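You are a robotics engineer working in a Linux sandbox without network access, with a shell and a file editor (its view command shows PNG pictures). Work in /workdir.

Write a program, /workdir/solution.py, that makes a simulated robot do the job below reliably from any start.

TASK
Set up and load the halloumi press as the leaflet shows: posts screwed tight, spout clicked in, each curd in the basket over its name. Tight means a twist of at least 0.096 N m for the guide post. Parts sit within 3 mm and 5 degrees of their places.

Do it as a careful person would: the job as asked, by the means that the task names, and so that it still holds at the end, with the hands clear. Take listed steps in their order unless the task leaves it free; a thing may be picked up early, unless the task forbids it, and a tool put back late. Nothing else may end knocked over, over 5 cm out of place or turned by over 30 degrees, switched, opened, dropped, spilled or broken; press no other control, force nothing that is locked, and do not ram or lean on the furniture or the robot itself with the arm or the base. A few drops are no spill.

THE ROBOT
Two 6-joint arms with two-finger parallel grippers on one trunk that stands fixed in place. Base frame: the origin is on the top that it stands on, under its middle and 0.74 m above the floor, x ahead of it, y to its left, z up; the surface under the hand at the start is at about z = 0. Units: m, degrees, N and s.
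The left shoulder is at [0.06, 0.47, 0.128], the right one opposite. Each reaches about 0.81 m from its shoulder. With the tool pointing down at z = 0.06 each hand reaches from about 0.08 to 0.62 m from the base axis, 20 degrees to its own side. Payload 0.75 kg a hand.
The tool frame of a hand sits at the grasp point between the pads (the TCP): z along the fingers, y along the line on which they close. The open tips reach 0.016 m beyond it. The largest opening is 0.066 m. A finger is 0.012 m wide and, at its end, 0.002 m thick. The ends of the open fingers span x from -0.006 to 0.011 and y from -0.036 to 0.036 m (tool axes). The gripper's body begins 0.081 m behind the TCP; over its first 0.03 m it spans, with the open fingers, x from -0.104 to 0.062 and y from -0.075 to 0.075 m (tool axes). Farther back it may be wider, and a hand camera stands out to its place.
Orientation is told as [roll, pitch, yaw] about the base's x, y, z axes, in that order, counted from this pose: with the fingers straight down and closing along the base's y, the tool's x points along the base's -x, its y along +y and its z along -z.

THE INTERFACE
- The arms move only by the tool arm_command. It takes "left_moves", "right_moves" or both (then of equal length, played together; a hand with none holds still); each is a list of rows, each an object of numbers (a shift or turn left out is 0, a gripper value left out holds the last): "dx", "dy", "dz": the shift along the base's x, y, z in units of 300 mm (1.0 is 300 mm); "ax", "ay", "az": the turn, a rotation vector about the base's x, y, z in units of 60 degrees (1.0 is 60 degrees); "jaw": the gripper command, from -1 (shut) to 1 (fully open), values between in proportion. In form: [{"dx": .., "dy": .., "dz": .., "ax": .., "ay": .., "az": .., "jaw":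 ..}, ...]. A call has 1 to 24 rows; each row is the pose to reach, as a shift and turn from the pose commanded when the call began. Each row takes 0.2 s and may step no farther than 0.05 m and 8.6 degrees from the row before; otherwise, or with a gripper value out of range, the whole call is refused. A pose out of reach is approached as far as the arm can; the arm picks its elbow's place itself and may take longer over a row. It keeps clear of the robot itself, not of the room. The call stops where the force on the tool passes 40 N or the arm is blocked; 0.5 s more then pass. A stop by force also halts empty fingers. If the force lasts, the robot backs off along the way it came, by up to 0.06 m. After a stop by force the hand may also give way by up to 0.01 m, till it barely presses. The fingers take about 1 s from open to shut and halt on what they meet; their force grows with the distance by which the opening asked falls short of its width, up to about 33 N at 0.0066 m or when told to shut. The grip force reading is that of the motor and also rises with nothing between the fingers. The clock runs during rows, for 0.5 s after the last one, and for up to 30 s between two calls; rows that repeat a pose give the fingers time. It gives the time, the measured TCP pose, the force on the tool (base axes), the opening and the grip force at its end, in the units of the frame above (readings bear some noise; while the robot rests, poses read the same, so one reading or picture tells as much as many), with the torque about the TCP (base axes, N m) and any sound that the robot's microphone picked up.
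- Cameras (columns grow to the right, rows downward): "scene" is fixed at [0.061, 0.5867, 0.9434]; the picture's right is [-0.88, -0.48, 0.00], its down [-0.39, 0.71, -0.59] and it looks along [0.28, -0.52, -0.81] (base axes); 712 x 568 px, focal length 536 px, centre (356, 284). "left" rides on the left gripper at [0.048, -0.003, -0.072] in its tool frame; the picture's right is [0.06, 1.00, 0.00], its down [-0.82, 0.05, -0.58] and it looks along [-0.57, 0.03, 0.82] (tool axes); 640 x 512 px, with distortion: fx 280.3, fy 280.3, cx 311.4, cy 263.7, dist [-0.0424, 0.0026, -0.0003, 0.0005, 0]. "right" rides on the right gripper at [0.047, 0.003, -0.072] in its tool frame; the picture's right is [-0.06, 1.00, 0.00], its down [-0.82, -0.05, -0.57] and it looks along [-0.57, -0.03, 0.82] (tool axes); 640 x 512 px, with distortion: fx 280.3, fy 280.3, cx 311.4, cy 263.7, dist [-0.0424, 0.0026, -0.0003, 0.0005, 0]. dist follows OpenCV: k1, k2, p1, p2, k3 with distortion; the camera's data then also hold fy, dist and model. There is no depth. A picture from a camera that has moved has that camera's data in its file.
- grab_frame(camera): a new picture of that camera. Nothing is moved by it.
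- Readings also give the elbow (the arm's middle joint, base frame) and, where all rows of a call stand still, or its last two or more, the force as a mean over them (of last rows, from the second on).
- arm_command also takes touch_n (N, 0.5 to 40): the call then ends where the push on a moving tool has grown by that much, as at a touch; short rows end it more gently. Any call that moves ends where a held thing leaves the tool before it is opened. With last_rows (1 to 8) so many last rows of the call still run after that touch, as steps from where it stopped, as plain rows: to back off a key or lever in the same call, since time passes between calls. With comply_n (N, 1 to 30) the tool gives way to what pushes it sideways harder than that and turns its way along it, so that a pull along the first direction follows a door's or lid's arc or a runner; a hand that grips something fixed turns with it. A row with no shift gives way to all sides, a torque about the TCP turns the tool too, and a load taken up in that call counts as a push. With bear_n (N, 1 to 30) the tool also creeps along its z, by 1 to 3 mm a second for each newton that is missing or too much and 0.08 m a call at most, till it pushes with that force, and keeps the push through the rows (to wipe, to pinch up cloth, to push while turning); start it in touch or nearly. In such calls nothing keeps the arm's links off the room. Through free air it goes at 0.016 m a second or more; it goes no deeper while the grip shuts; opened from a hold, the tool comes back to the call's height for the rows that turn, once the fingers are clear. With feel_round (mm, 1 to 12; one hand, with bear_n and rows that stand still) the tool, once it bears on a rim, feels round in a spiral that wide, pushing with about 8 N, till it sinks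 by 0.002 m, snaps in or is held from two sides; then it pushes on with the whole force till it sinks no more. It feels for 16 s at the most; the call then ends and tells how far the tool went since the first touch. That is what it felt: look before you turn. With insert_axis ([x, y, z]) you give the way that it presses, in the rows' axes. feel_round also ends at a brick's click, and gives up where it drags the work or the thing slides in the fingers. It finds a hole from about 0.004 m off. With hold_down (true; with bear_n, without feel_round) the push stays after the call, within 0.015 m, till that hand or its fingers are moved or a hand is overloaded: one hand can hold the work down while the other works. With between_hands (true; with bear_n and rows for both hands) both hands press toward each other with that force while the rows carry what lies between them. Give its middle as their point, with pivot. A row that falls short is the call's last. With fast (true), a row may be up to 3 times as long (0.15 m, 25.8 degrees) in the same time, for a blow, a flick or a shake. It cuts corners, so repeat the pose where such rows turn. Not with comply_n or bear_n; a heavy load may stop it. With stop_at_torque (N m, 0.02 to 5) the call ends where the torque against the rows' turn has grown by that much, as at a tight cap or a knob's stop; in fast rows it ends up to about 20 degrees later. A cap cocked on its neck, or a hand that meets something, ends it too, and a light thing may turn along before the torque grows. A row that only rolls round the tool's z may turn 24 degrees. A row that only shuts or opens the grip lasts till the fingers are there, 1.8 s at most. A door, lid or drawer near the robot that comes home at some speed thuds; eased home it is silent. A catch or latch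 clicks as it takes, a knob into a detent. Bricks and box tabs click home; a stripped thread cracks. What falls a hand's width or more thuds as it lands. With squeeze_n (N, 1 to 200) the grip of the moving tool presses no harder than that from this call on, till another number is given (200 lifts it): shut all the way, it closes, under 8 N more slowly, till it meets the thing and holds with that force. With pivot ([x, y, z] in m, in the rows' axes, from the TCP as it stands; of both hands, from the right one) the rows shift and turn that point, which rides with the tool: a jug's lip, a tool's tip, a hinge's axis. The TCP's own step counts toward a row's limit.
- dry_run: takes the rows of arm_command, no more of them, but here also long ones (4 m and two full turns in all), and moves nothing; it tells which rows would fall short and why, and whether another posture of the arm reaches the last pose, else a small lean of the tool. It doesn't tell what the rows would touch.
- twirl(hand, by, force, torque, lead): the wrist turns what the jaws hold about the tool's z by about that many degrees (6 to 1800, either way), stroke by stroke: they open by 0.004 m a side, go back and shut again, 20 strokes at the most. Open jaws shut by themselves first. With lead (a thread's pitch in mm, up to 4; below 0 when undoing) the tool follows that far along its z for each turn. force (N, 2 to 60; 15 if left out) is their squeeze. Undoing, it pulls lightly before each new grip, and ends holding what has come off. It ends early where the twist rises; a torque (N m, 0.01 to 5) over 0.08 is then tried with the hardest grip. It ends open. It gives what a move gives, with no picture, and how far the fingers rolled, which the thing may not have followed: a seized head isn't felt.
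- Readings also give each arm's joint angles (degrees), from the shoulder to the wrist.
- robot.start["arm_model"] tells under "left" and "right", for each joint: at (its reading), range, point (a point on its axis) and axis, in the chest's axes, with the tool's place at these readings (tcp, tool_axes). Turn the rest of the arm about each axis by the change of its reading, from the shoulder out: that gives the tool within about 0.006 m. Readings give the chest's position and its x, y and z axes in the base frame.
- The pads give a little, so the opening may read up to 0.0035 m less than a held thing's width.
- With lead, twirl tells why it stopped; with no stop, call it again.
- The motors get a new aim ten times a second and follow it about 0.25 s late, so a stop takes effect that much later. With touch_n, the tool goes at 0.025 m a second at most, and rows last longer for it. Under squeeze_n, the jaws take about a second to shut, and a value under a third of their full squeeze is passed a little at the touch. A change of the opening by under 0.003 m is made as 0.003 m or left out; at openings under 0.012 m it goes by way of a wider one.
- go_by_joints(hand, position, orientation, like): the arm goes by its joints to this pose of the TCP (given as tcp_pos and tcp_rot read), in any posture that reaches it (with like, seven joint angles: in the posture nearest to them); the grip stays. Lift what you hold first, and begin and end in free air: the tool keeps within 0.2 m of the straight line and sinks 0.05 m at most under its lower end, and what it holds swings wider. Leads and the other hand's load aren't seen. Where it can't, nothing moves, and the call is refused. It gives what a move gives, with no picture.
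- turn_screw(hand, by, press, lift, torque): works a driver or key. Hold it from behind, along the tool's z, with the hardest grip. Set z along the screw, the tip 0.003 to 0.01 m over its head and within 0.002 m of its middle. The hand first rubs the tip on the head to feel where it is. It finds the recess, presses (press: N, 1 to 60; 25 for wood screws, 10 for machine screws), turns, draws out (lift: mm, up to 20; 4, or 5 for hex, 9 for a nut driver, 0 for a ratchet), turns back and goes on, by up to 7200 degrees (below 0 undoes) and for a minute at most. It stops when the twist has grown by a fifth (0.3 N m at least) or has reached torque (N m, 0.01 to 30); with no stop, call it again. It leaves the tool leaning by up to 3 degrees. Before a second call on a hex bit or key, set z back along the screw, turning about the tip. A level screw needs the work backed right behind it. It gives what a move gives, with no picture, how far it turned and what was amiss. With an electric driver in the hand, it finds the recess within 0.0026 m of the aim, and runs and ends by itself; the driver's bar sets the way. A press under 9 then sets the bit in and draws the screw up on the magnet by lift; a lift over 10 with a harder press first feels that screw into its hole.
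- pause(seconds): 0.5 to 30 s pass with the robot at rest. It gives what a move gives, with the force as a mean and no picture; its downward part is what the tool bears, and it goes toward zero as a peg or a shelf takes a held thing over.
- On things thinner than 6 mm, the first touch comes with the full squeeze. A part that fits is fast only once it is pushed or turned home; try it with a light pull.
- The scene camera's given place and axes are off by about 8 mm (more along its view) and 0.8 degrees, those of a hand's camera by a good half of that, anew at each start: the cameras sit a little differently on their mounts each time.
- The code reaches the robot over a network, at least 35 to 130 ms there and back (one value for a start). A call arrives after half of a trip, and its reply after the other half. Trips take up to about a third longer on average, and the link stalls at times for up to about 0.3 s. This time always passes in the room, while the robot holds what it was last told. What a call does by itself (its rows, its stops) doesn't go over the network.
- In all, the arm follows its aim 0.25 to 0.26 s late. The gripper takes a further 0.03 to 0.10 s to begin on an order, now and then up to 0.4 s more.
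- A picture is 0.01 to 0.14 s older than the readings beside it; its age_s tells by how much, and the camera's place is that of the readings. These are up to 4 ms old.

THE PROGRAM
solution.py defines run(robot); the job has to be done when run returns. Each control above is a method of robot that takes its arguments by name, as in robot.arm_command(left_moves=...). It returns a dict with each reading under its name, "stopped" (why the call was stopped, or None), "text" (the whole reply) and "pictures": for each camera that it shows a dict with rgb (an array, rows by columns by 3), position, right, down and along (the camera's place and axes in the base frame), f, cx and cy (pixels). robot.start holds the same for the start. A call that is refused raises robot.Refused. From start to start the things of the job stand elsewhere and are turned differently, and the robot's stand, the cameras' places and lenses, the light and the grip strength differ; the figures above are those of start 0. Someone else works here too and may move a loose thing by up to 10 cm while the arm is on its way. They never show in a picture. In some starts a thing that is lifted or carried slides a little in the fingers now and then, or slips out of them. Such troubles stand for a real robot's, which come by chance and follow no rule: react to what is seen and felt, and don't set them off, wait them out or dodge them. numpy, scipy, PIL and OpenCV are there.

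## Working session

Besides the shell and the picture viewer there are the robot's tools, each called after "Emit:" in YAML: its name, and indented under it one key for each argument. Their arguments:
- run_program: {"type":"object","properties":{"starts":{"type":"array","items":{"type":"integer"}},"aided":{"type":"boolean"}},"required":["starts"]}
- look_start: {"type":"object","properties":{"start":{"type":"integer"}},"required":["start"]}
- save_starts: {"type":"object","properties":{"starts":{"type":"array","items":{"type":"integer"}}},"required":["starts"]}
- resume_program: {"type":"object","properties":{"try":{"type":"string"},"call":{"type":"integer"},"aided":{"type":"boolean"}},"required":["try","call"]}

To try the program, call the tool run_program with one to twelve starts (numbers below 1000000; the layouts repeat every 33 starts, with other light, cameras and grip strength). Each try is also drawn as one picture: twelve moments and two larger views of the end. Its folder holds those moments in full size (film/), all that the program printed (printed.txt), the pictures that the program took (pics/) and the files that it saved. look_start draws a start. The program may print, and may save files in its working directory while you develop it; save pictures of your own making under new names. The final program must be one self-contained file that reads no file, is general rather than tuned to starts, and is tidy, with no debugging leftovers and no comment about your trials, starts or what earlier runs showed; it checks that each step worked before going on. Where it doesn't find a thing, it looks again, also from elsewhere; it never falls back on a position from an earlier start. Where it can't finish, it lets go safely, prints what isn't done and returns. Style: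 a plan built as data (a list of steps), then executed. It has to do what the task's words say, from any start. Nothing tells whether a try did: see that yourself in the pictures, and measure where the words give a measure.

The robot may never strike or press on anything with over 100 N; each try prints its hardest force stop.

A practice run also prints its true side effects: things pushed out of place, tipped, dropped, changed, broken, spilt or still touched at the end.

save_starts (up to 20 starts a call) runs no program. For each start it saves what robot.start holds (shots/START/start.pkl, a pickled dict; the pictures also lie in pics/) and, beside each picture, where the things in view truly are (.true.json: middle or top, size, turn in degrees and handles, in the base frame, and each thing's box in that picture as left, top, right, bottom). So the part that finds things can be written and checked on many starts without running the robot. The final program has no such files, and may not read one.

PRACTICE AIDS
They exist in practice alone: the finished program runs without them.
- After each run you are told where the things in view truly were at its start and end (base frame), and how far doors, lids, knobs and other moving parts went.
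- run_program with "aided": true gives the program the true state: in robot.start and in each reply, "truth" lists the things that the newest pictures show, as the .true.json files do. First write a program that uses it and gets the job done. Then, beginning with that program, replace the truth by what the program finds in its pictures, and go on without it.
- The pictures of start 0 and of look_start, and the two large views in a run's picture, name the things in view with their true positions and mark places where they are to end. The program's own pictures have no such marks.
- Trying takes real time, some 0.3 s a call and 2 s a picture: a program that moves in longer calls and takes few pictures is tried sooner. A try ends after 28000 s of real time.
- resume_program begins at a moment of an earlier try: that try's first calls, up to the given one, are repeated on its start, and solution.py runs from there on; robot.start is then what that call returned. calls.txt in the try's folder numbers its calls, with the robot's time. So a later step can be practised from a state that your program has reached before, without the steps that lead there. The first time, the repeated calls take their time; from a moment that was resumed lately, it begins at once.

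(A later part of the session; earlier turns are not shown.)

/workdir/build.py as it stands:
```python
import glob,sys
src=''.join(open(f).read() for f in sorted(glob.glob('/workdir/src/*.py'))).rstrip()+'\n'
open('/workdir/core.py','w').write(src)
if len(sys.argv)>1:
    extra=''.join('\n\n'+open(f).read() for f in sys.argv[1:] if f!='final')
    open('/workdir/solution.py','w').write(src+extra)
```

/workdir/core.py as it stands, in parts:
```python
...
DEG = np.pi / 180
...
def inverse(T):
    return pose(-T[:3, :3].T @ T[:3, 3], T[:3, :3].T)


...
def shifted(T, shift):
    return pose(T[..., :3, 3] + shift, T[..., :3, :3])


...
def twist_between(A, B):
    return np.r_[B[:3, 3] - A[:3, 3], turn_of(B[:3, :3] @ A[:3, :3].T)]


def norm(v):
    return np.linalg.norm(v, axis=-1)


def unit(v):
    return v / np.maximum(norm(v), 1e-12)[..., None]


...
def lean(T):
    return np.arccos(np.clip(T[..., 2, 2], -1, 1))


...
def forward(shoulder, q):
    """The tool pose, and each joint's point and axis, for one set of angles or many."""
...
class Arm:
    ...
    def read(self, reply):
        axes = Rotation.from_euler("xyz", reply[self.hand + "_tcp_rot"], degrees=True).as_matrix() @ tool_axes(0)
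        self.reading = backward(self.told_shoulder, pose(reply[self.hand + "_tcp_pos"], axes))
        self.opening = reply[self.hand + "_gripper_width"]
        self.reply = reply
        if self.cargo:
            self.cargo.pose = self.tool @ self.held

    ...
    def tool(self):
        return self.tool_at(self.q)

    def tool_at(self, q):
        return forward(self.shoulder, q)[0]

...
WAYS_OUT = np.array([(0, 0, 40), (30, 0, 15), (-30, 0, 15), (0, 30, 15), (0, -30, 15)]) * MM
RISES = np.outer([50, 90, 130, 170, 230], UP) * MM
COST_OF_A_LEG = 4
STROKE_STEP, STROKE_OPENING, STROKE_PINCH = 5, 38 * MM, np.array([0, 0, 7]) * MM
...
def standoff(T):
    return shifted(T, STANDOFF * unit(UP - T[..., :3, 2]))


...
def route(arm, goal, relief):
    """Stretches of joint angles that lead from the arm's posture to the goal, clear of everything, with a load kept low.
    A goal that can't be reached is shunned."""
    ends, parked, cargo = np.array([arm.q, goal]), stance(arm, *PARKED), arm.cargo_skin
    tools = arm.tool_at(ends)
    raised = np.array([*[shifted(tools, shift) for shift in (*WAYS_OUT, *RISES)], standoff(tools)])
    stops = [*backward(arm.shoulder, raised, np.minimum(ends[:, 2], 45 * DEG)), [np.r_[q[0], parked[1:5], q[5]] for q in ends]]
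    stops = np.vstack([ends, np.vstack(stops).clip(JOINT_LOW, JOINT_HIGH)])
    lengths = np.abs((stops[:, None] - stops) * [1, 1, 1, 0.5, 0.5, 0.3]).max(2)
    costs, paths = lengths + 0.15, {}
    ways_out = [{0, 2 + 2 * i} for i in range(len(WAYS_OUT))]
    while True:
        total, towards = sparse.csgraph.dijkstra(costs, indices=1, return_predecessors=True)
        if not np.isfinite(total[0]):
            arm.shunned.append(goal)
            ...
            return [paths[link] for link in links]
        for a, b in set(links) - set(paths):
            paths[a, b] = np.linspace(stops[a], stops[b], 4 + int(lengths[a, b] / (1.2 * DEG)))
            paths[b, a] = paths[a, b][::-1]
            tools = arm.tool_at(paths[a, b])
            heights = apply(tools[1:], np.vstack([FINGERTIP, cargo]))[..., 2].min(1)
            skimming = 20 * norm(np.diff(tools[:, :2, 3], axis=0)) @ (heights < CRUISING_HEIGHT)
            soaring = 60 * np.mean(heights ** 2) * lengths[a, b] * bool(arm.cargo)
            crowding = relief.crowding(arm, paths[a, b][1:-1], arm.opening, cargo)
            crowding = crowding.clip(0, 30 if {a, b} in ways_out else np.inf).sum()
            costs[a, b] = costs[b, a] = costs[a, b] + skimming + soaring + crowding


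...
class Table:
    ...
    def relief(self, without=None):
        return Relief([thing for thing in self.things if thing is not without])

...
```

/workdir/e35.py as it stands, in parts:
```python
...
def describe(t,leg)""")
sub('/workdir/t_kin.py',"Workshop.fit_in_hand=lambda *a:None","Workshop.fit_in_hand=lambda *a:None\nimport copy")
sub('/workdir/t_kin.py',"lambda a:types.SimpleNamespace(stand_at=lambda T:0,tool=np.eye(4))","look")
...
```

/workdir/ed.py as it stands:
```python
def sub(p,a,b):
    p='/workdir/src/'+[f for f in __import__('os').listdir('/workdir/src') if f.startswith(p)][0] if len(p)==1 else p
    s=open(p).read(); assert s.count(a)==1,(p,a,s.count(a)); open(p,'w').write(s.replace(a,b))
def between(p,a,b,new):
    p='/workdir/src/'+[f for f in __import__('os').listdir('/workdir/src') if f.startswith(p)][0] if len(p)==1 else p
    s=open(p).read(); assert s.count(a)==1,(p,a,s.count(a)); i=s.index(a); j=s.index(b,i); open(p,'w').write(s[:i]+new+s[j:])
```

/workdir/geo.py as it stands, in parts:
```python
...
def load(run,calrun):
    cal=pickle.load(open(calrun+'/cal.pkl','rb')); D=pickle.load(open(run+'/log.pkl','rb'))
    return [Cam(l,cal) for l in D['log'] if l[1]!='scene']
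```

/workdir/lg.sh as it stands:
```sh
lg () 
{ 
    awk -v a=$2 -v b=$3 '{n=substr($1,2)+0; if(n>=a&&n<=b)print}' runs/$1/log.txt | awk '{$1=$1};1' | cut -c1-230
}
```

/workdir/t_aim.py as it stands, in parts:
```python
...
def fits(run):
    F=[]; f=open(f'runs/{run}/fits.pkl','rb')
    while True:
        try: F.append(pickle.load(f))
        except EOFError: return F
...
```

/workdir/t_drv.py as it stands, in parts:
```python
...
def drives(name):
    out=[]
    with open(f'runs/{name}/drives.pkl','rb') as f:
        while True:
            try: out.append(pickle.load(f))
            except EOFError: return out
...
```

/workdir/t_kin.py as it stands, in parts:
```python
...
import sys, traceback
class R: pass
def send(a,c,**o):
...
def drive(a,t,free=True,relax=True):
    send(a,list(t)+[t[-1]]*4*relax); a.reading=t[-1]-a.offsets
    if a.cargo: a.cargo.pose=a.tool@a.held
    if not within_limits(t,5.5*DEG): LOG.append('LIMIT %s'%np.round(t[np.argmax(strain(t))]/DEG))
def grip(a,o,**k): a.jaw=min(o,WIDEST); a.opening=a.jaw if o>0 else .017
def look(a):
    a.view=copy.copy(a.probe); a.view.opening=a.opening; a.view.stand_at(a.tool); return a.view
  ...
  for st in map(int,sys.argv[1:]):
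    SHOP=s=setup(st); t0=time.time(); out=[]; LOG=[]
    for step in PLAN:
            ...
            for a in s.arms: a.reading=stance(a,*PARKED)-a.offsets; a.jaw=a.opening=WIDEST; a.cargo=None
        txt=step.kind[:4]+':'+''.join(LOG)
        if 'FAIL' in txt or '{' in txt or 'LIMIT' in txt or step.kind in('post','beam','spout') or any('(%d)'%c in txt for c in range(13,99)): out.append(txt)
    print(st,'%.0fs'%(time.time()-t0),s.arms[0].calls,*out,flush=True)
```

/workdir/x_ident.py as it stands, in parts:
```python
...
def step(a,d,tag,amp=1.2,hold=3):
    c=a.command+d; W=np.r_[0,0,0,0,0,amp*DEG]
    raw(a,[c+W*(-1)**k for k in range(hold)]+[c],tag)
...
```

```bash
cd /workdir && cat > t_sl.py <<'EOF'
from t_aim import *
for r in sorted(glob.glob('runs/03[345]_start*')):
    run=r.split('/')[-1]
    try: F=fits(run)
    except FileNotFoundError: continue
    f=open(r+'/drives.pkl','rb'); D=[]
    while True:
        try: D.append(pickle.load(f))
        except EOFError: break
    H=[x for x in F if x['caller']=='fit_in_hand']
    for a,b in zip(H,H[1:]):
        if b['kind']!=a['kind'] or b['n']-a['n']>14 or b['kind'] not in sys.argv[1:]: continue
        ds=[d for d in D if a['n']<d['n']<b['n'] and d['hand']==a['views'][0]['hand']]
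        if not ds or any(d['caller']=='inch' for d in ds): continue
        sh=np.array([.06,.47 if ds[0]['hand']=='left' else -.47,.128]); held=inverse(a['views'][0]['tool'])@a['U']
        path=np.vstack([np.linspace(d['q0'],d['q1'],10) for d in ds]); P=forward(sh,path)[0]@held
        tw=twist_between(b['T'],b['U']); ang=norm(tw[3:])/DEG
        if ang>3 or lean(P).max()>35*DEG: print(run,b['n'],b['kind'],'turned %.1f'%ang,'shift %.1f'%(norm(tw[:3])*1e3),'max lean %.0f'%(lean(P).max()/DEG),'lean at call ends',np.round(lean(P[9::10])/DEG),'z',np.round(P[9::10,2,3]*1e3))
EOF
python3 t_sl.py curd | cut -c1-200
```

```text
033_start37 405 curd turned 0.2 shift 0.8 max lean 179 lean at call ends [159. 127.  85.  85.] z [195. 306.  89.  39.]
033_start37 433 curd turned 0.1 shift 1.3 max lean 85 lean at call ends [84. 60.  0.  0.] z [ 86. 117. 153. 139.]
033_start37 573 curd turned 0.9 shift 0.9 max lean 85 lean at call ends [85. 60.  0.  0.] z [ 86. 118. 153. 139.]
033_start37 701 curd turned 1.7 shift 1.5 max lean 85 lean at call ends [85. 56.  0.  0.] z [ 85. 122. 179. 139.]
033_start37 897 curd turned 0.1 shift 0.7 max lean 85 lean at call ends [85. 60.  0.  0.] z [ 84. 116. 153. 139.]
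033_start37 1031 curd turned 0.2 shift 1.0 max lean 86 lean at call ends [85. 60.  0.  0.] z [ 84. 116. 154. 140.]
033_start37 1160 curd turned 0.4 shift 0.8 max lean 85 lean at call ends [85. 58.  0.  0.] z [ 85. 114. 154. 140.]
033_start37 1296 curd turned 0.3 shift 1.9 max lean 85 lean at call ends [85. 57.  0.  0.] z [ 84. 128. 179. 140.]
033_start37 1437 curd turned 0.1 shift 0.5 max lean 84 lean at call ends [84. 58.  0.  0.] z [ 86. 114. 154. 139.]
033_start39 514 curd turned 7.1 shift 0.9 max lean 177 lean at call ends [177. 132.  85.  85.] z [157. 115. 169.  41.]
033_start39 543 curd turned 0.1 shift 1.7 max lean 87 lean at call ends [87. 70. 37.  0.  0.] z [135. 111.  88.  68.  17.]
033_start39 793 curd turned 0.2 shift 0.6 max lean 83 lean at call ends [83.  0.  0.] z [129. 186. 138.]
033_start39 937 curd turned 0.4 shift 0.9 max lean 85 lean at call ends [84.  0.  0.] z [138. 187. 138.]
033_start39 1099 curd turned 0.4 shift 1.1 max lean 85 lean at call ends [84.  0.  0.] z [170. 188. 140.]
033_start39 1237 curd turned 0.1 shift 1.0 max lean 83 lean at call ends [83.  0.  0.] z [130. 185. 134.]
033_start39 1386 curd turned 3.1 shift 1.5 max lean 83 lean at call ends [83.  0.  1.] z [129. 186. 140.]
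033_start39 1531 curd turned 0.5 shift 2.6 max lean 83 lean at call ends [83.  0.  0.] z [136. 189. 138.]
033_start39 1684 curd turned 0.4 shift 1.2 max lean 84 lean at call ends [84.  0.  0.] z [134. 187. 137.]
033_start39 1831 curd turned 0.1 shift 1.3 max lean 84 lean at call ends [83.  0.  0.] z [158. 184. 138.]
033_start39 1977 curd turned 0.1 shift 0.9 max lean 84 lean at call ends [84.  0.  0.] z [133. 190. 138.]
033_start74 1528 curd turned 0.2 shift 0.3 max lean 95 lean at call ends [83. 83. 85. 85.] z [105. 260. 167.  37.]
033_start74 1553 curd turned 0.2 shift 0.7 max lean 83 lean at call ends [83. 59.  0.  0.] z [93. 81. 67. 18.]
033_start74 1586 curd turned 0.0 shift 1.8 max lean 45 lean at call ends [ 1. 38. 40.  0.  0.] z [112. 121. 143. 182. 137.]
033_start76 734 curd turned 0.1 shift 0.6 max lean 40 lean at call ends [ 1. 39.  0.] z [ 72. 258. 140.]
034_start111 874 curd turned 9.8 shift 6.8 max lean 43 lean at call ends [40. 34.  0.] z [250. 205. 134.]
034_start86 796 curd turned 0.2 shift 1.0 max lean 52 lean at call ends [ 1. 44. 47.  0.] z [ 85. 176. 260. 140.]
034_start86 874 curd turned 0.1 shift 1.3 max lean 39 lean at call ends [ 3. 35. 33.  1.  0.] z [195. 169. 168. 187. 138.]
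034_start87 1053 curd turned 6.1 shift 4.9 max lean 34 lean at call ends [ 0. 29. 31.  0.  0.] z [ 65.  97. 137. 184. 142.]
034_start87 1330 curd turned 2.7 shift 1.8 max lean 80 lean at call ends [80. 69. 40.  0.  0.] z [133. 107.  84.  68.  19.]
034_start91 733 curd turned 0.0 shift 0.6 max lean 36 lean at call ends [ 1. 31. 32.  0.  0.] z [ 60.  92. 129. 171. 134.]
034_start91 884 curd turned 0.1 shift 0.4 max lean 40 lean at call ends [ 1. 40.  0.] z [ 59. 252. 136.]
034_start94 1042 curd turned 4.3 shift 3.1 max lean 87 lean at call ends [84. 84. 85. 85.] z [ 67. 143.  86.  36.]
034_start94 1066 curd turned 2.3 shift 1.5 max lean 84 lean at call ends [84. 60.  0.  0.] z [92. 81. 64. 16.]
034_start94 1296 curd turned 3.7 shift 3.5 max lean 1 lean at call ends [1. 0. 0.] z [66. 65. 15.]
034_start98 1236 curd turned 0.0 shift 0.4 max lean 51 lean at call ends [ 1. 44. 44.  0.  1.  0.] z [194. 191. 178. 155. 193. 140.]
035_start109 741 curd turned 11.1 shift 10.5 max lean 53 lean at call ends [ 0. 46. 48.  0.] z [ 75. 168. 263. 142.]
035_start123 711 curd turned 9.7 shift 7.5 max lean 34 lean at call ends [18. 19. 33.  0.  0.] z [ 71.  86. 107. 192. 141.]
035_start132 742 curd turned 13.6 shift 10.4 max lean 34 lean at call ends [ 0. 32. 27.  0.] z [ 66. 252. 218. 140.]
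035_start140 773 curd turned 22.2 shift 15.6 max lean 62 lean at call ends [ 0. 53. 55. 29.  0.] z [123. 211. 265. 223. 140.]
035_start140 780 curd turned 0.2 shift 0.6 max lean 36 lean at call ends [ 8. 33. 32.  0.  0.  0.] z [216. 254. 186.  79.  62.  25.]
035_start144 777 curd turned 0.1 shift 0.4 max lean 40 lean at call ends [ 0.  0. 40.  0.] z [ 77.  63. 251. 135.]
035_start83 750 curd turned 1.4 shift 3.0 max lean 46 lean at call ends [ 1. 39. 41.  0.  0.] z [ 78.  86. 108. 148. 135.]
```

```bash
cd /workdir && cat > t_mv.py <<'EOF'
import glob,re,numpy as np
for r in sorted(glob.glob('runs/0[23]*_start*')):
    try: L=open(r+'/log.txt').read().split('\n')
    except FileNotFoundError: continue
    last=None; pend=None; hand=None
    for l in L:
        m=re.match(r'\[\d+\] (\w+) \w* ?\[\s*(\S+)\s+(\S+)\s+(\S+)\s*\] (left|right) tilt',l)
        if m:
            p=np.array([float(m.group(i)) for i in(2,3)])
            if pend and pend[0]==m.group(1):
                d=p-pend[1]; sh=np.array([60,470*np.sign(p[1])])
                if np.hypot(*d)>15: print(r[5:],m.group(1),pend[1],'->',p,'d',np.round(d),'|%.0f|'%np.hypot(*d),'r %.0f->%.0f'%(np.hypot(*(pend[1]-sh)),np.hypot(*(p-sh))))
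            pend=None; last=(m.group(1),p)
        if "isn't where it was" in l and 'TROUBLE' in l: pend=last
EOF
python3 t_mv.py; . ./lg.sh; lg 035_start82 590 655 | grep -v measure
```

```text
027_start1 spout [364.6 452.9] -> [329.9 409.6] d [-35. -43.] |55| r 305->277
028_start2 post [ 373.8 -395. ] -> [ 664.8 -423.6] d [291. -29.] |292| r 323->607
028_start2 follower [637.9 268.1] -> [618.9 317.3] d [-19.  49.] |53| r 612->579
028_start21 spout [135.2 114.2] -> [65.9 77.9] d [-69. -36.] |78| r 364->392
030_start22 follower [536.2 181.9] -> [601.5 232. ] d [65. 50.] |82| r 557->591
030_start23 follower [107.7 330.3] -> [ 47.2 290.9] d [-60. -39.] |72| r 148->180
030_start25 cup [283.1 -57.3] -> [376.7 -58.5] d [94. -1.] |94| r 469->519
030_start27 cup [276.4 -22.4] -> [323.5  16.7] d [47. 39.] |61| r 538->524
031_start31 spout [148.6 -40.7] -> [ 91.  -88.3] d [-58. -48.] |75| r 438->383
032_start1 basket [342.5 303.9] -> [290.3 325.9] d [-52.  22.] |57| r 328->272
032_start13 basket [617.1 498.7] -> [696.5 512. ] d [79. 13.] |81| r 558->638
032_start18 curd [ 126.9 -323.6] -> [ 206.6 -336.7] d [ 80. -13.] |81| r 161->198
032_start24 curd [ 127.9 -178.9] -> [  83.1 -112.2] d [-45.  67.] |80| r 299->359
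032_start3 spout [266.   74.6] -> [226.2 -14.2] d [-40. -89.] |97| r 582->485
032_start3 basket [ 505.7 -269.8] -> [ 456.2 -148.9] d [-50. 121.] |131| r 489->510
032_start3 basket [ 456.2 -148.9] -> [ 504.8 -269.6] d [  49. -121.] |130| r 510->488
032_start3 basket [ 504.8 -269.6] -> [ 457.5 -148.2] d [-47. 121.] |130| r 488->511
032_start3 basket [ 457.5 -148.2] -> [ 307.5 -288.4] d [-150. -140.] |205| r 511->307
032_start3 basket [ 307.5 -288.4] -> [ 450.4 -216.4] d [143.  72.] |160| r 307->466
032_start3 basket [ 450.4 -216.4] -> [ 345.2 -396.8] d [-105. -180.] |209| r 466->294
032_start3 basket [ 345.2 -396.8] -> [506.6 191.2] d [161. 588.] |610| r 913->526
032_start4 basket [102.6 142.3] -> [ 40.7 169.3] d [-62.  27.] |68| r 330->301
033_start74 spout [193.6 311. ] -> [238.2 256. ] d [ 45. -55.] |71| r 208->278
033_start76 weight [ 220.9 -384.5] -> [ 218.3 -440.9] d [ -3. -56.] |56| r 182->161
033_start80 cup [236.3  30.3] -> [313.9  32.7] d [78.  2.] |78| r 474->506
034_start112 basket [502.7 392.2] -> [444.9 461.7] d [-58.  70.] |90| r 449->385
034_start87 basket [606.1 272.5] -> [529.  312.3] d [-77.  40.] |87| r 581->495
034_start94 post [ 467.1 -271.4] -> [ 440.9 -373.5] d [ -26. -102.] |105| r 453->393
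035_start109 curd [ 528.3 -329.3] -> [ 601.2 -387.3] d [ 73. -58.] |93| r 489->547
035_start131 basket [321.1 248.7] -> [344.4 190.4] d [ 23. -58.] |63| r 342->399
035_start132 follower [575.7 356.7] -> [500.1 299.7] d [-76. -57.] |95| r 528->472
035_start144 follower [524.5 389.4] -> [541.9 471.4] d [17. 82.] |84| r 471->482
035_start83 curd [ 181.2 -124.4] -> [261.9 -91.5] d [81. 33.] |87| r 366->429
[595] merit 1.02
[595] PLACE basket [-0.8 0.6 -0.4 -0. 0. 0. ] misfit 0.34 board [448. -49.7] 3.22
[595] === STEP 7 basket
[595] SAVED
[595] basket [708.9 261.1 17.9] left tilt 40/40 pinch [ 0. 0. 32.] cost 11.9 -> [ 120. -110. 0.]
[602] sight basket found 0.97 moved [-4.4 -0.1 1.7 0. -0. -0. ]
[602] merit 1.02
[603] settle [-0.1 -0.8 0.2] -> [-0.1 -0.8 0.2 -0.1 0.1 -0.1] in 0
[604] sight basket found 0.37 moved [-2.7 -4.4 2.9 0. -0. -0. ]
[604] merit 0.34
[604] TROUBLE step 7 the basket isn't where it was
[604] -- free_hands
[607] -- locate_board
[619] locate_board board found 0.82 moved [ 0.1 -0.7 0.1 0.1 -0. 0.1]
[619] locate_board board found 0.81 moved [-0.1 -0.3 -0.1 0.1 -0. 0. ]
[619] -- find_again basket
[641] stray basket reach 0.20 merit 0.96 [793.6 225.9 19.2] lean 1
[654] stray basket reach 0.07 merit 1.06 [793.1 226.1 19.5] lean 1
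[654] -- make_room basket
[654] FAILED make_room no hand can bring the basket to its place
[654] TROUBLE step 7 no hand can bring the basket to its place
[654] -- free_hands
[654] -- locate_board
```

```bash
cd /workdir && cp -r src src_035 && python3 - <<'EOF'
from ed import *
sub('/workdir/t_kin.py',"    if a.cargo: a.cargo.pose=a.tool@a.held\n","""    if a.cargo: a.cargo.pose=a.tool@a.held
    if a.cargo and a.cargo.kind!='post':
        P=a.tool_at(t)@a.held; LEAN.append((a.cargo.kind,lean(P).max()/DEG,P[:,2,3].max(),len(t)))
""")
sub('/workdir/t_kin.py',"class R: pass","LEAN=[]")
sub('/workdir/t_kin.py',"        txt=step.kind[:4]","        if LEAN and max(l[1] for l in LEAN)>12: LOG.append('{LEAN %.0f}'%max(l[1] for l in LEAN))\n        ROWS+=[(sum(l[3] for l in LEAN),max([l[2] for l in LEAN]+[0]))]; LEAN.clear()\n        txt=step.kind[:4]")
sub('/workdir/t_kin.py',"out=[]; LOG=[]","out=[]; LOG=[]; ROWS=[]")
sub('/workdir/t_kin.py',"s.arms[0].calls,*out","s.arms[0].calls,'rows %d z %.3f'%(np.sum(ROWS,0)[0],np.mean(ROWS[2:],0)[1]),*out")
EOF
(timeout 280 python3 t_kin.py 8 0 > /tmp/k1.txt 2>&1 & timeout 280 python3 t_kin.py 24 10 > /tmp/k2.txt 2>&1; wait; cat /tmp/k1.txt /tmp/k2.txt | sed 's/post:[^ ]*//g')
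python3 - <<'EOF'
from ed import *
sub('g','''    raised = np.array([*[shifted(tools, shift) for shift in (*WAYS_OUT, *RISES)], standoff(tools)])
''','''    inward = (norm(tools[:, :2, 3] - arm.shoulder[:2]) - EASY_RADIUS)[:, None] * unit((arm.shoulder - tools[:, :3, 3]) * [1, 1, 0])
    raised = np.array([*[shifted(tools, shift) for shift in (*WAYS_OUT, *RISES, *(RISES[::2, None] + inward))], standoff(tools)])
''')
sub('g','COST_OF_A_LEG = 4','EASY_RADIUS = 0.45\nCOST_OF_A_LEG = 4')
sub('g','''            crowding = relief.crowding(arm, paths[a, b][1:-1]''','''            tipping = (lean(tools @ arm.held).max() - lean(arm.tool_at(ends) @ arm.held).max()) / (10 * DEG) if arm.cargo else 0
            crowding = relief.crowding(arm, paths[a, b][1:-1]''')
sub('g','costs[a, b] + skimming + soaring + crowding','costs[a, b] + skimming + soaring + max(tipping, 0) ** 2 / 2 + crowding')
EOF
python3 build.py x_dev.py x_e2.py; (timeout 280 python3 t_kin.py 8 0 > /tmp/k1.txt 2>&1 & timeout 280 python3 t_kin.py 24 10 > /tmp/k2.txt 2>&1; wait; cat /tmp/k1.txt /tmp/k2.txt | sed 's/post:[^ ]*//g')
```

```text
8 68s [738] rows 884 z 0.232   -0.24]>R28/66(8)screwR30/120 spou:L16/16(9) bask:L32/32(7){LEAN 32} curd:R48/48(9){LEAN 16} curd:R40/40(7){LEAN 20} curd:R32/32(7){LEAN 18} curd:R32/32(8){LEAN 21} foll:L32/32(5){LEAN 32} foll:L48/48(10){LEAN 25} beam:L32/32(9) weig:R56/56(9){LEAN 23} weig:R32/32(6){LEAN 16}
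0 52s [751] rows 929 z 0.230   spou:R24/24(7) bask:L40/40(7){LEAN 49} curd:R32/32(7){LEAN 34} curd:R24/24(6){LEAN 24} beam:R16/16(8) weig:R40/40(6){LEAN 15}
24 45s [726] rows 872 z 0.223   spou:R24/24(7) bask:L32/32(6){LEAN 22} curd:R37/56(9){LEAN 35} foll:L48/48(11){LEAN 54} beam:L32/32(8) weig:R32/32(8){LEAN 16}
10 54s [772] rows 1048 z 0.217   cup:R8/8(4){LEAN 13} spou:R16/16(6){LEAN 22} bask:L40/40(8){LEAN 16} curd:R40/40(7){LEAN 41} curd:R20/32(6){LEAN 17} foll:L0/0(9)>[0.21 0.06]>R16/16(5){LEAN 23} beam:R24/24(8) weig:R40/40(7){LEAN 15} weig:R24/24(5){LEAN 24}
8 75s [738] rows 877 z 0.212   -0.24]>R28/66(8)screwR30/120 spou:L16/16(9) curd:R48/48(9){LEAN 16} curd:R40/40(7){LEAN 20} curd:R32/32(7){LEAN 20} curd:R32/32(8){LEAN 21} foll:L32/32(5){LEAN 13} foll:L48/48(10){LEAN 22} beam:L32/32(9) weig:R56/56(9){LEAN 23}
0 59s [753] rows 930 z 0.223   spou:R24/24(7) bask:L40/40(7){LEAN 27} curd:R32/32(7){LEAN 17} curd:R24/24(6){LEAN 24} beam:R16/16(8) weig:R40/40(6){LEAN 14}
24 51s [730] rows 864 z 0.205   spou:R24/24(7) bask:L32/32(6){LEAN 21} curd:R37/56(9){LEAN 33} foll:L32/32(7){LEAN 13} foll:L48/48(11){LEAN 19} beam:L32/32(8) weig:R32/32(8){LEAN 13}
10 60s [766] rows 1043 z 0.208   cup:R8/8(4){LEAN 13} spou:R16/16(6){LEAN 22} bask:L40/40(8){LEAN 16} curd:R40/40(7){LEAN 20} curd:R20/32(6){LEAN 17} foll:L32/32(6){LEAN 12} foll:L0/0(9)>[0.21 0.06]>R16/16(5){LEAN 23} beam:R24/24(8) weig:R40/40(7){LEAN 15} weig:R24/24(5){LEAN 24}
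```

```bash
cd /workdir && cat src/e_calibration.py src/f_finding.py; cat build.py; awk 'length>125 {print FILENAME": "FNR": "length}' src/*.py
```

```text
# ---------------------------------------------------------------- calibration
# Joint offsets and camera mounts, by bundle adjustment of features that several pictures share.

ARM_DOUBT = np.r_[[2 * DEG] * 6, [8 * MM] * 3, [0.5 * DEG] * 3]
PICTURE_DOUBT = np.repeat([0.2 * MM, 0.03 * DEG], 3)
TABLE_DOUBT = 3 * MM


def features_of(view):
    sift = cv2.SIFT_create(1500, contrastThreshold=0.015, enable_precise_upscale=True)
    marks, looks = sift.detectAndCompute(cv2.cvtColor(view.rgb, cv2.COLOR_RGB2GRAY), view.clear_mask())
    if len(marks) < 2:
        return np.zeros((2, 2)), np.zeros((2, 128), np.float32)
    return view.undistort([mark.pt for mark in marks]), np.sqrt(looks / looks.sum(1, keepdims=True))


def matches_between(first, second):
    distance = np.sqrt(2 - 2 * (first[1] @ second[1].T).clip(0, 1))
    nearest, ranked = distance.argmin(1), np.partition(distance, 1, axis=1)
    mutual = distance.argmin(0)[nearest] == np.arange(len(nearest))
    kept = np.flatnonzero(mutual & (ranked[:, 0] < 0.8 * ranked[:, 1]))
    if len(kept) >= 15:
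        agree = cv2.findEssentialMat(first[0][kept], second[0][nearest[kept]], np.eye(3), cv2.USAC_MAGSAC, 0.999, 0.003)[1]
        if agree is not None and agree.sum() >= 15:
            return np.c_[kept, nearest[kept]][agree[:, 0] > 0]
    return np.zeros((0, 2), int)


def feature_tracks(views):
    """For each sighting of a shared feature: the picture, the feature, and its ray in the camera's axes."""
    features = [features_of(view) for view in views]
    first = np.cumsum([0] + [len(rays) for rays, _ in features])
    stances = np.array([np.r_[view.eye + 0.2 * view.pose[:3, 2], 0.1 * view.pose[:3, 2]] for view in views])
    pairs = {tuple(sorted((i, j))) for i, stance in enumerate(stances) for j in norm(stances - stance).argsort()[1:15]}
    links = np.vstack([matches_between(features[i], features[j]) + first[[i, j]] for i, j in sorted(pairs)])
    graph = sparse.coo_matrix((np.ones(len(links)), links.T), shape=(first[-1],) * 2)
    track = sparse.csgraph.connected_components(graph, directed=False)[1]
    picture = np.repeat(np.arange(len(views)), np.diff(first))
    sightings = np.bincount(track)
    pictures = np.bincount(np.unique(np.c_[track, picture], axis=0)[:, 0])
    kept = ((sightings >= 2) & (sightings == pictures))[track]
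    rays = np.vstack([rays for rays, _ in features])
    return picture[kept], np.unique(track[kept], return_inverse=True)[1], rays[kept]


def sums_by(index, values):
    sums = np.zeros((index.max() + 1, *values.shape[1:]))
    np.add.at(sums, index, values)
    return sums


def triangulate(cameras, track, rays):
    ways = unit(np.einsum("nij,nj->ni", cameras[:, :3, :3], np.c_[rays, np.ones(len(rays))]))
    across = np.eye(3) - ways[:, :, None] * ways[:, None]
    return np.linalg.solve(sums_by(track, across) + 1e-9 * np.eye(3), sums_by(track, across @ cameras[:, :3, 3:]))[..., 0]


def calibrate(arms, views):
    """Sets each arm's offsets and mount, with the table at z = 0. Gives the median error in pixels."""
    for arm in arms:
        seen = [twist_between(arm.told_mount, mount) for mount in arm.mounts_seen]
        arm.told_mount = nudged(arm.told_mount, np.median(seen, 0))
    for view in views:
        view.locate()
    picture, track, rays = feature_tracks(views)
    doubt = np.r_[np.tile(ARM_DOUBT, len(arms)), np.tile(PICTURE_DOUBT, len(views)), TABLE_DOUBT]
    errors, size = np.zeros(len(doubt)), 6 * len(views)
    for k, arm in enumerate(arms):
        errors[12 * k:12 * k + 12] = np.r_[arm.offsets, twist_between(arm.told_mount, arm.mount)]
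    for round_, scale in enumerate([30, 20, 10, 10, 5, 5, 3, 2, 1, 1, 0.6, 0.5, 0.5, 0.5, 0.5, 0.5]):
        cameras, chain = [], np.c_[np.zeros((size, 12 * len(arms))), np.eye(size), np.arange(size) % 6 == 2]
        for i, view in enumerate(views):
            at = 12 * arms.index(view.arm)
            tool, points, axes = forward(view.arm.told_shoulder + errors[-1] * UP, view.reading + errors[at:at + 6])
            camera = tool @ nudged(view.arm.told_mount, errors[at + 6:at + 12])
            cameras.append(nudged(camera, errors[12 * len(arms) + 6 * i:][:6]))
            chain[6 * i:6 * i + 6, at:at + 12] = np.c_[np.c_[np.cross(axes, camera[:3, 3] - points), axes].T,
                                                       np.kron(np.eye(2), tool[:3, :3])]
        cameras = np.array(cameras)[picture]
        if round_ in (0, 2, 4, 6):
            marks = triangulate(cameras, track, rays)
        reach = marks[track] - cameras[:, :3, 3]
        local = np.einsum("nji,nj->ni", cameras[:, :3, :3], reach)
        depth = local[:, 2:].clip(0.02)
        miss = (local[:, :2] / depth - rays) * views[0].focal
        weight = ((0.04 < depth) & (depth < 1.5)) / np.hypot(1, norm(miss)[:, None] / scale) / max(0.6 * scale, 0.3)
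        by_mark = np.concatenate([np.broadcast_to(np.eye(2), (len(rays), 2, 2)), -(local[:, :2] / depth)[..., None]], 2)
        by_mark = by_mark @ cameras[:, :3, :3].transpose(0, 2, 1) * (weight * views[0].focal / depth)[..., None]
        slopes = np.concatenate([-by_mark, np.cross(by_mark, reach[:, None]), by_mark], 2)
        columns = np.c_[6 * picture[:, None] + np.arange(6), size + 3 * track[:, None] + np.arange(3)]
        jacobian = sparse.csr_matrix((slopes.ravel(), np.repeat(columns, 2, 0).ravel(), np.arange(2 * len(rays) + 1) * 9))
        hessian, gradient = (jacobian.T @ jacobian).tocsr(), jacobian.T @ (miss * weight).ravel()
        blocks = sums_by(track, by_mark.transpose(0, 2, 1) @ by_mark) + 100 * np.eye(3)
        if round_ >= 10:
            height = marks[:, 2]
            sure = (np.linalg.inv(blocks)[:, 2, 2] < (2 * MM) ** 2) & (np.abs(height) < (8 if round_ < 13 else 3) * MM)
            pull = sure / (MM ** 2 + height ** 2)
            blocks[:, 2, 2] += pull
            gradient[size + 2::3] += pull * height
        loose = sparse.bsr_matrix((np.linalg.inv(blocks), np.arange(len(marks)), np.arange(len(marks) + 1))).tocsr()
        coupling = hessian[:size, size:]
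        reduced = (hessian[:size, :size] - coupling @ loose @ coupling.T).toarray()
        step = -np.linalg.solve(chain.T @ reduced @ chain + np.diag(doubt ** -2),
                                chain.T @ (gradient[:size] - coupling @ (loose @ gradient[size:])) + errors / doubt ** 2)
        errors += step
        marks -= (loose @ (gradient[size:] + coupling.T @ (chain @ step))).reshape(-1, 3)
    for k, arm in enumerate(arms):
        arm.offsets, arm.mount = errors[12 * k:12 * k + 6], nudged(arm.told_mount, errors[12 * k + 6:12 * k + 12])
        arm.shoulder = arm.told_shoulder + errors[-1] * UP
    for view in views:
        view.locate()
    return float(np.median(norm(miss)))


# -------------------------------------------------------------------- finding

@dataclass
class Looks:
    """How a kind of thing rests on the table and shows from above."""
    count: int
    rest: np.ndarray
    levels: tuple
    yaws: np.ndarray
    play: dict
    tints: list


def yaws_of(step, span=360):
    return np.arange(0, span, step) * DEG


def resting(kind, pitch, roll=0):
    """The pose in which the kind rests on the table when it is tipped over by so many degrees."""
    T = pose(rotation=about_y(pitch * DEG) @ about_x(roll * DEG))
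    return shifted(T, -apply(T, np.vstack(SHAPES[kind].lofts))[:, 2].min() * UP)


TIPPINGS = {"post": [(93.9,)], "cup": [(85.8,), (180,)], "spout": [(-90,), (175,), (0, 90), (0, -90)],
            "basket": [(83.5,), (180,)], "curd": [(85,), (180,)], "follower": [(123.7,), (180,)],
            "beam": [(90,)], "weight": [(90,)]}
RESTS = {kind: [pose(), *[resting(kind, *angles) for angles in tippings]] for kind, tippings in TIPPINGS.items()}
CURD_TINTS = {"plain": (0.5, -0.23, -0.31), "mint": (0.45, -0.29, -0.08), "chilli": (0.35, 0.03, -0.02)}
LOOKS = {
    "board": Looks(1, pose(), (88, 10), yaws_of(3), dict(x=8, y=8, yaw=3), [(0.17, 0, 0.08)]),
    "leaflet": Looks(1, pose(), (4,), np.arange(-30, 31, 3) * DEG, dict(x=8, y=30, yaw=3), [(0.5, -0.23, -0.31)]),
    "slate": Looks(1, pose(), (4,), yaws_of(3, 180), dict(x=8, y=6, yaw=3), [(-0.25, -0.25, -0.38)]),
    "beam": Looks(1, pose(), (15,), yaws_of(3, 180), dict(x=5, y=8, yaw=2), [(-0.2, 0.04, -0.14)]),
    "curd": Looks(4, pose(), (45,), yaws_of(360), dict(x=5, y=5), list(CURD_TINTS.values())),
    "cup": Looks(1, pose(), (45,), yaws_of(360), dict(x=5, y=5), [(-0.1, -0.2, -0.3)]),
    "weight": Looks(2, pose(), (32,), yaws_of(360), dict(x=5, y=5), [(-0.55, -0.18, -0.29)]),
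    "basket": Looks(4, pose(), (32,), yaws_of(360), dict(x=5, y=5), [(-0.3, -0.09, 0.1)]),
    "follower": Looks(4, pose(), (10, 32), yaws_of(360), dict(x=5, y=5), [(0.22, -0.05, 0.05)]),
    "post": Looks(2, RESTS["post"][1], (15,), yaws_of(6), dict(x=8, y=5, z=1, pitch=1, yaw=5), [(0.0, 0.02, 0.18)]),
    "spout": Looks(1, pose(), (10,), yaws_of(10), dict(x=5, y=5, yaw=8),
                   [(-0.5, 0.36, 0.2), (-0.2, 0.25, 0.1), (0.3, 0.15, 0.0), (0.45, -0.15, -0.2)]),
}
UNEVEN = dict(z=4, roll=14, pitch=14)
TINT_SPREAD = np.array([0.3, 0.08, 0.1], np.float32)
FLOORS = (2, 10, DECK + 3)
TRUST = (0, 0.55, 0.8, 1)
CELL = 2.5 * MM
SCENERY = ("board", "leaflet", "slate")
LEAST_MERIT = {"leaflet": 0.2, "slate": 0.3, "board": 0.3, "spout": 0.65}
TABLE_TOP = np.array([[-0.05, -0.72], [0.84, 0.72]])


def likeness(tint, kinds):
    """From 0 to 1: how like one of these tints, and how unlike the table's, each tint is."""
    own, table = [np.min([(((tint - np.float32(kind)) / TINT_SPREAD) ** 2).sum(-1) for kind in group], 0)
                  for group in (kinds, [(-0.15, 0, 0), (0.1, 0, 0)])]
    return (table + 0.2) / (table + 0.6) / (1 + own / 4) ** 2


def learn_table_tint(arm, views):
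    grid = np.stack(np.meshgrid(np.arange(0.1, 0.7, 0.02), np.arange(-0.6, 0.6, 0.02), [0.0]), -1)[:, :, 0]
    tints = []
    for view in views:
        pixels, shown = view.shows(grid)
        tints.append(view.tint(pixels)[shown & (norm(grid - view.eye) < 0.5)])
    arm.table_tint = arm.table_tint + np.median(np.vstack(tints), 0)


class TopView:
    """The pictures laid over each other on level planes, in which only edges at that height coincide."""

    def __init__(self, views, area, screens=()):
        self.views, self.corner, self.screens, self.levels = views, area[0], screens, {}
        self.grid = np.stack(np.meshgrid(*[np.arange(*ends, CELL) for ends in area.T]), -1)

    def shadow(self, view, height):
        """Where the screens hide the plane at this height."""
        mask = np.zeros(self.grid.shape[:2], np.uint8)
        for screen in self.screens:
            for loft in screen.shape.lofts:
                corners = apply(screen.pose, loft) - view.eye
                depth = view.eye[2] - height
                if corners[:, 2].max() > -depth:
                    cast = view.eye[:2] + corners[:, :2] * depth / (-corners[:, 2:]).clip(0.02, depth)
                    cv2.fillConvexPoly(mask, cv2.convexHull(((cast - self.corner) / CELL).astype(np.int32)), 1)
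        return mask > 0

    def level(self, millimetres):
        """The mean tint, and the mean edge strength as a vector of twice the edge's angle."""
        if millimetres not in self.levels:
            points = np.dstack([self.grid, np.full(self.grid.shape[:2], millimetres * MM)]).astype(np.float32)
            sums = np.zeros((*points.shape[:2], 6), np.float32)
            for view in self.views:
                pixels, shown = view.shows(points)
                rays = (view.eye - points).astype(np.float32)
                weight = (shown & ~self.shadow(view, millimetres * MM)) * (rays[..., 2] / (rays ** 2).sum(2) ** 1.5) ** 2
                colour = view.sample(pixels)
                dx, dy = [cv2.Sobel(colour, -1, *axis, scale=0.125) / (colour[..., :1] + 30) for axis in ((1, 0), (0, 1))]
                edge = np.dstack([(dx * dx - dy * dy).sum(2), 2 * (dx * dy).sum(2)])
                edge /= norm(edge)[..., None] + 0.03 ** 2
                sums += np.dstack([view.tint(pixels), edge, np.ones_like(weight)]) * weight[..., None]
            means = sums[..., :5] / (sums[..., 5:] + 1)
            self.levels[millimetres] = means[..., :3], cv2.GaussianBlur(means[..., 3:], (0, 0), 0.8)
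        return self.levels[millimetres]

    def candidates(self, kind, count, looks, floor=0):
        """The poses at which the kind's outline and tint match best, on a floor so many millimetres high."""
        shape, rest = SHAPES[kind], looks.rest
        facing = shape.normals @ rest[2, :3] > 0.05
        shown = (facing[:, 0] != facing[:, 1]) | (shape.crease & facing.any(1))
        points, tangents = apply(rest, shape.points[shown]), shape.tangents[shown] @ rest[:3, :3].T
        gaps = np.abs(points[:, 2:] - np.array(looks.levels) * MM)
        shown = (gaps.min(1) < 9 * MM) & (np.abs(tangents[:, 2]) < 0.7)
        points, tangents, level = points[shown], tangents[shown], gaps.argmin(1)[shown]
        skin = apply(rest, shape.skin)
        skin = skin[np.abs(skin[:, 2] - looks.levels[0] * MM) < 25 * MM]
        middle = skin.mean(0) * [1, 1, 0]
        half = int(norm((np.vstack([points, skin]) - middle)[:, :2]).max() / CELL) + 2

        def correlate(image, places, weights, yaw):
            kernel = np.zeros((2 * half + 1, 2 * half + 1), np.float32)
            cells = np.rint((places - middle) @ about_z(yaw).T / CELL).astype(int) + half
            np.add.at(kernel, (cells[:, 1], cells[:, 0]), weights)
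            return cv2.filter2D(image, -1, kernel, borderType=cv2.BORDER_CONSTANT)

        tint = likeness(self.level(floor + looks.levels[0])[0], looks.tints)
        best, best_yaw = np.zeros((2, *tint.shape))
        for yaw in looks.yaws:
            angles = 2 * (np.arctan2(tangents[:, 1], tangents[:, 0]) + yaw) + np.pi
            edges = sum(correlate(self.level(floor + height)[1][..., i], points[level == k], wave(angles[level == k]), yaw)
                        for k, height in enumerate(looks.levels) for i, wave in enumerate((np.cos, np.sin)))
            score = edges / len(points) * (0.2 + correlate(tint, skin, 1 / len(skin), yaw))
            best, best_yaw = np.maximum(best, score), np.where(score > best, yaw, best_yaw)
        poses = []
        for _ in range(count):
            cell = np.unravel_index(best.argmax(), best.shape)
            for flip in (0, np.pi)[:1 + (len(looks.yaws) > 1 and shape.radius < 0.1)]:
                poses.append(pose((*self.grid[cell], floor * MM), about_z(best_yaw[cell] + flip)) @ shifted(rest, -middle))
            best[norm(self.grid - self.grid[cell]) < 0.02] = 0
        return poses


def nearest_views(views, point, count):
    shown = [view for view in views if view.shows(point[None, None])[1].all()]
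    return sorted(shown, key=lambda view: norm(view.eye - point))[:count]


def tints_of(thing, views, others=()):
    """Tints of the thing's skin where the pictures show it."""
    skin = apply(thing.pose, thing.shape.skin[::1 + len(thing.shape.skin) // 400])
    tints = [np.zeros((0, 3))]
    for view in views:
        pixels, shown = view.shows(skin[None])
        shown &= ~view.hidden(skin, [(body.shape, body.pose) for body in (thing, *others)])
        tints.append(view.tint(pixels)[shown])
    return np.vstack(tints)


def merit_of(thing, found, views, others):
    """How well a fitted thing matches the pictures, by the share of its edges that was found and by its tint."""
    tints = tints_of(thing, views, others)
    return found * (0.7 + likeness(tints, LOOKS[thing.kind].tints).mean()) if len(tints) else 0.0


def flavour_of(curd, views, others):
    _, red, yellow = tints_of(curd, nearest_views(views, curd.centre, 4), others).T
    if len(red) == 0:
        return curd.flavour
    return "mint" if np.percentile(yellow - red, 80) > 0.16 else "chilli" if np.percentile(red, 80) > 0.03 else "plain"


def name_patch(board, y):
    """A grid of points over the name under the ring at y."""
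    across, up = np.meshgrid(np.sign(y) * NAME_Y[abs(y)] + np.arange(-21, 21, 0.5), np.arange(66, 79, 0.5))
    return apply(board.pose, np.dstack([np.full(up.shape, FRONT), across, up]) * MM)


def redness_of_ink(patch, view):
    """How much redder the letters in the patch are than the wood round them."""
    tints = view.tint(view.project(patch)).reshape(-1, 3)
    dark, light = np.array_split(tints[tints[:, 0].argsort()], 4)[::3]
    ink = dark.mean(0) - light.mean(0)
    return ink[1] / max(-ink[0], 0.2)


def share_on_slate(kind, T, others):
    """How much of the thing's underside lies over the slate."""
    skin = apply(T, SHAPES[kind].skin)
    underside = skin[skin[:, 2] < skin[:, 2].min() + 8 * MM]
    return max([np.mean((np.abs(apply(inverse(slate.pose), underside)) < slate.shape.skin.max(0) + 2 * MM)[:, :2].all(1))
                for slate in others if slate.kind == "slate"], default=0.0)


def fit_near(kind, T, views, play, others):
    """The thing fitted to the pictures within the play round this pose, and how well it matches them."""
    shape = SHAPES[kind]
    views = nearest_views(views, apply(T, shape.centre), 8 if shape.radius > 0.1 else 4)
    spread = spread_of(**play, axes=about_z(heading(T @ inverse(LOOKS[kind].rest))), pivot=T[:3, :3] @ shape.centre)
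    T = search(shape, T, views, spread, others)
    T, found = refine(shape, T, views, T, spread / 2, others)
    thing = Thing(kind, T)
    return thing, merit_of(thing, found, views, others)


def overlaps(thing, other):
    """Whether the two would take up much the same place, as seen from above."""
    if "slate" in (thing.kind, other.kind) or norm(thing.centre - other.centre) > thing.shape.radius + other.shape.radius:
        return False
    small, large = sorted((thing, other), key=lambda body: body.shape.radius)
    gaps = cKDTree(apply(large.pose, large.shape.skin)[:, :2]).query(apply(small.pose, small.shape.skin)[:, :2])[0]
    return np.mean(gaps < 3 * MM) > 0.4


def find_things(views, wanted, known):
    """Looks for the wanted numbers of each kind among the known things. Gives those that it is sure of."""
    screens = [thing for thing in known if thing.kind in SCENERY]
    top, fits, found = TopView(views, TABLE_TOP, screens), [], []
    for kind, count in wanted.items():
        for T in top.candidates(kind, count + 4, LOOKS[kind]):
            share = share_on_slate(kind, T, screens)
            play = LOOKS[kind].play | (UNEVEN if 0 < share < 0.65 else {})
            fits.append(fit_near(kind, shifted(T, SLATE_TOP * MM * min(1, 2 * share) * UP), views, play, screens))
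    for thing, merit in sorted(fits, key=lambda fit: -fit[1]):
        taken = sum(other.kind == thing.kind for other in found) == wanted[thing.kind]
        if merit > LEAST_MERIT.get(thing.kind, 0.45) and not taken and not any(overlaps(thing, other) for other in known + found):
            found.append(thing)
    for curd in (thing for thing in found if thing.kind == "curd"):
        curd.flavour = flavour_of(curd, views, [other for other in known + found if other is not curd])
    return found


def looks_at_rest(kind, rest):
    """How the kind shows from above when it rests like this."""
    if np.allclose(rest, LOOKS[kind].rest):
        return LOOKS[kind]
    top, turns = int(apply(rest, SHAPES[kind].skin)[:, 2].max() / MM), Thing(kind, rest).turns
    return replace(LOOKS[kind], rest=rest, levels=range(top - 3, 0, -12), yaws=yaws_of(6 if turns else 360),
                   play=dict(x=6, y=6, yaw=5 * turns))


def find_stray(thing, views, known, middle, reach):
    """The best fit, and its merit, of a thing that was moved or fell: at its last pose, or in any rest on the table
    or the board within the reach round the middle. It counts for less if few pictures show it, or of another flavour."""
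    kind, screens = thing.kind, [other for other in known if other.kind in SCENERY]
    board = next(other for other in screens if other.kind == "board")
    top = TopView(views, (middle[:2] + [[-reach], [reach]]).clip(*TABLE_TOP), screens)
    fits = [fit_near(kind, thing.pose, views, dict(x=6, y=6, yaw=4 * thing.turns) | UNEVEN, known)]
    for rest, floor in itertools.product(RESTS[kind], FLOORS):
        looks = looks_at_rest(kind, rest)
        for T in top.candidates(kind, 3, looks, floor):
            on_board = (np.abs(apply(inverse(board.pose), Thing(kind, T).centre))[:2] < DECK_HALF).all()
            if on_board == (floor > DECK):
                fit = fit_near(kind, T, views, looks.play | UNEVEN, known)
                fits += [fit] * (not any(overlaps(fit[0], other) for other in known if other is not board))
    fits = [(fit, merit * TRUST[len(nearest_views(views, fit.centre, 3))]
             * (0.5 if thing.flavour and thing.flavour != flavour_of(fit, views, known) else 1)) for fit, merit in fits]
    return max(fits, key=lambda fit: fit[1])
import glob,sys
src=''.join(open(f).read() for f in sorted(glob.glob('/workdir/src/*.py'))).rstrip()+'\n'
open('/workdir/core.py','w').write(src)
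if len(sys.argv)>1:
    extra=''.join('\n\n'+open(f).read() for f in sys.argv[1:] if f!='final')
    open('/workdir/solution.py','w').write(src+extra)
src/f_finding.py: 225: 130
src/g_planning.py: 180: 126
src/g_planning.py: 181: 126
src/g_planning.py: 188: 128
src/g_planning.py: 196: 128
src/g_planning.py: 289: 131
src/g_planning.py: 290: 129
src/g_planning.py: 291: 127
src/g_planning.py: 314: 128
src/g_planning.py: 324: 129
```

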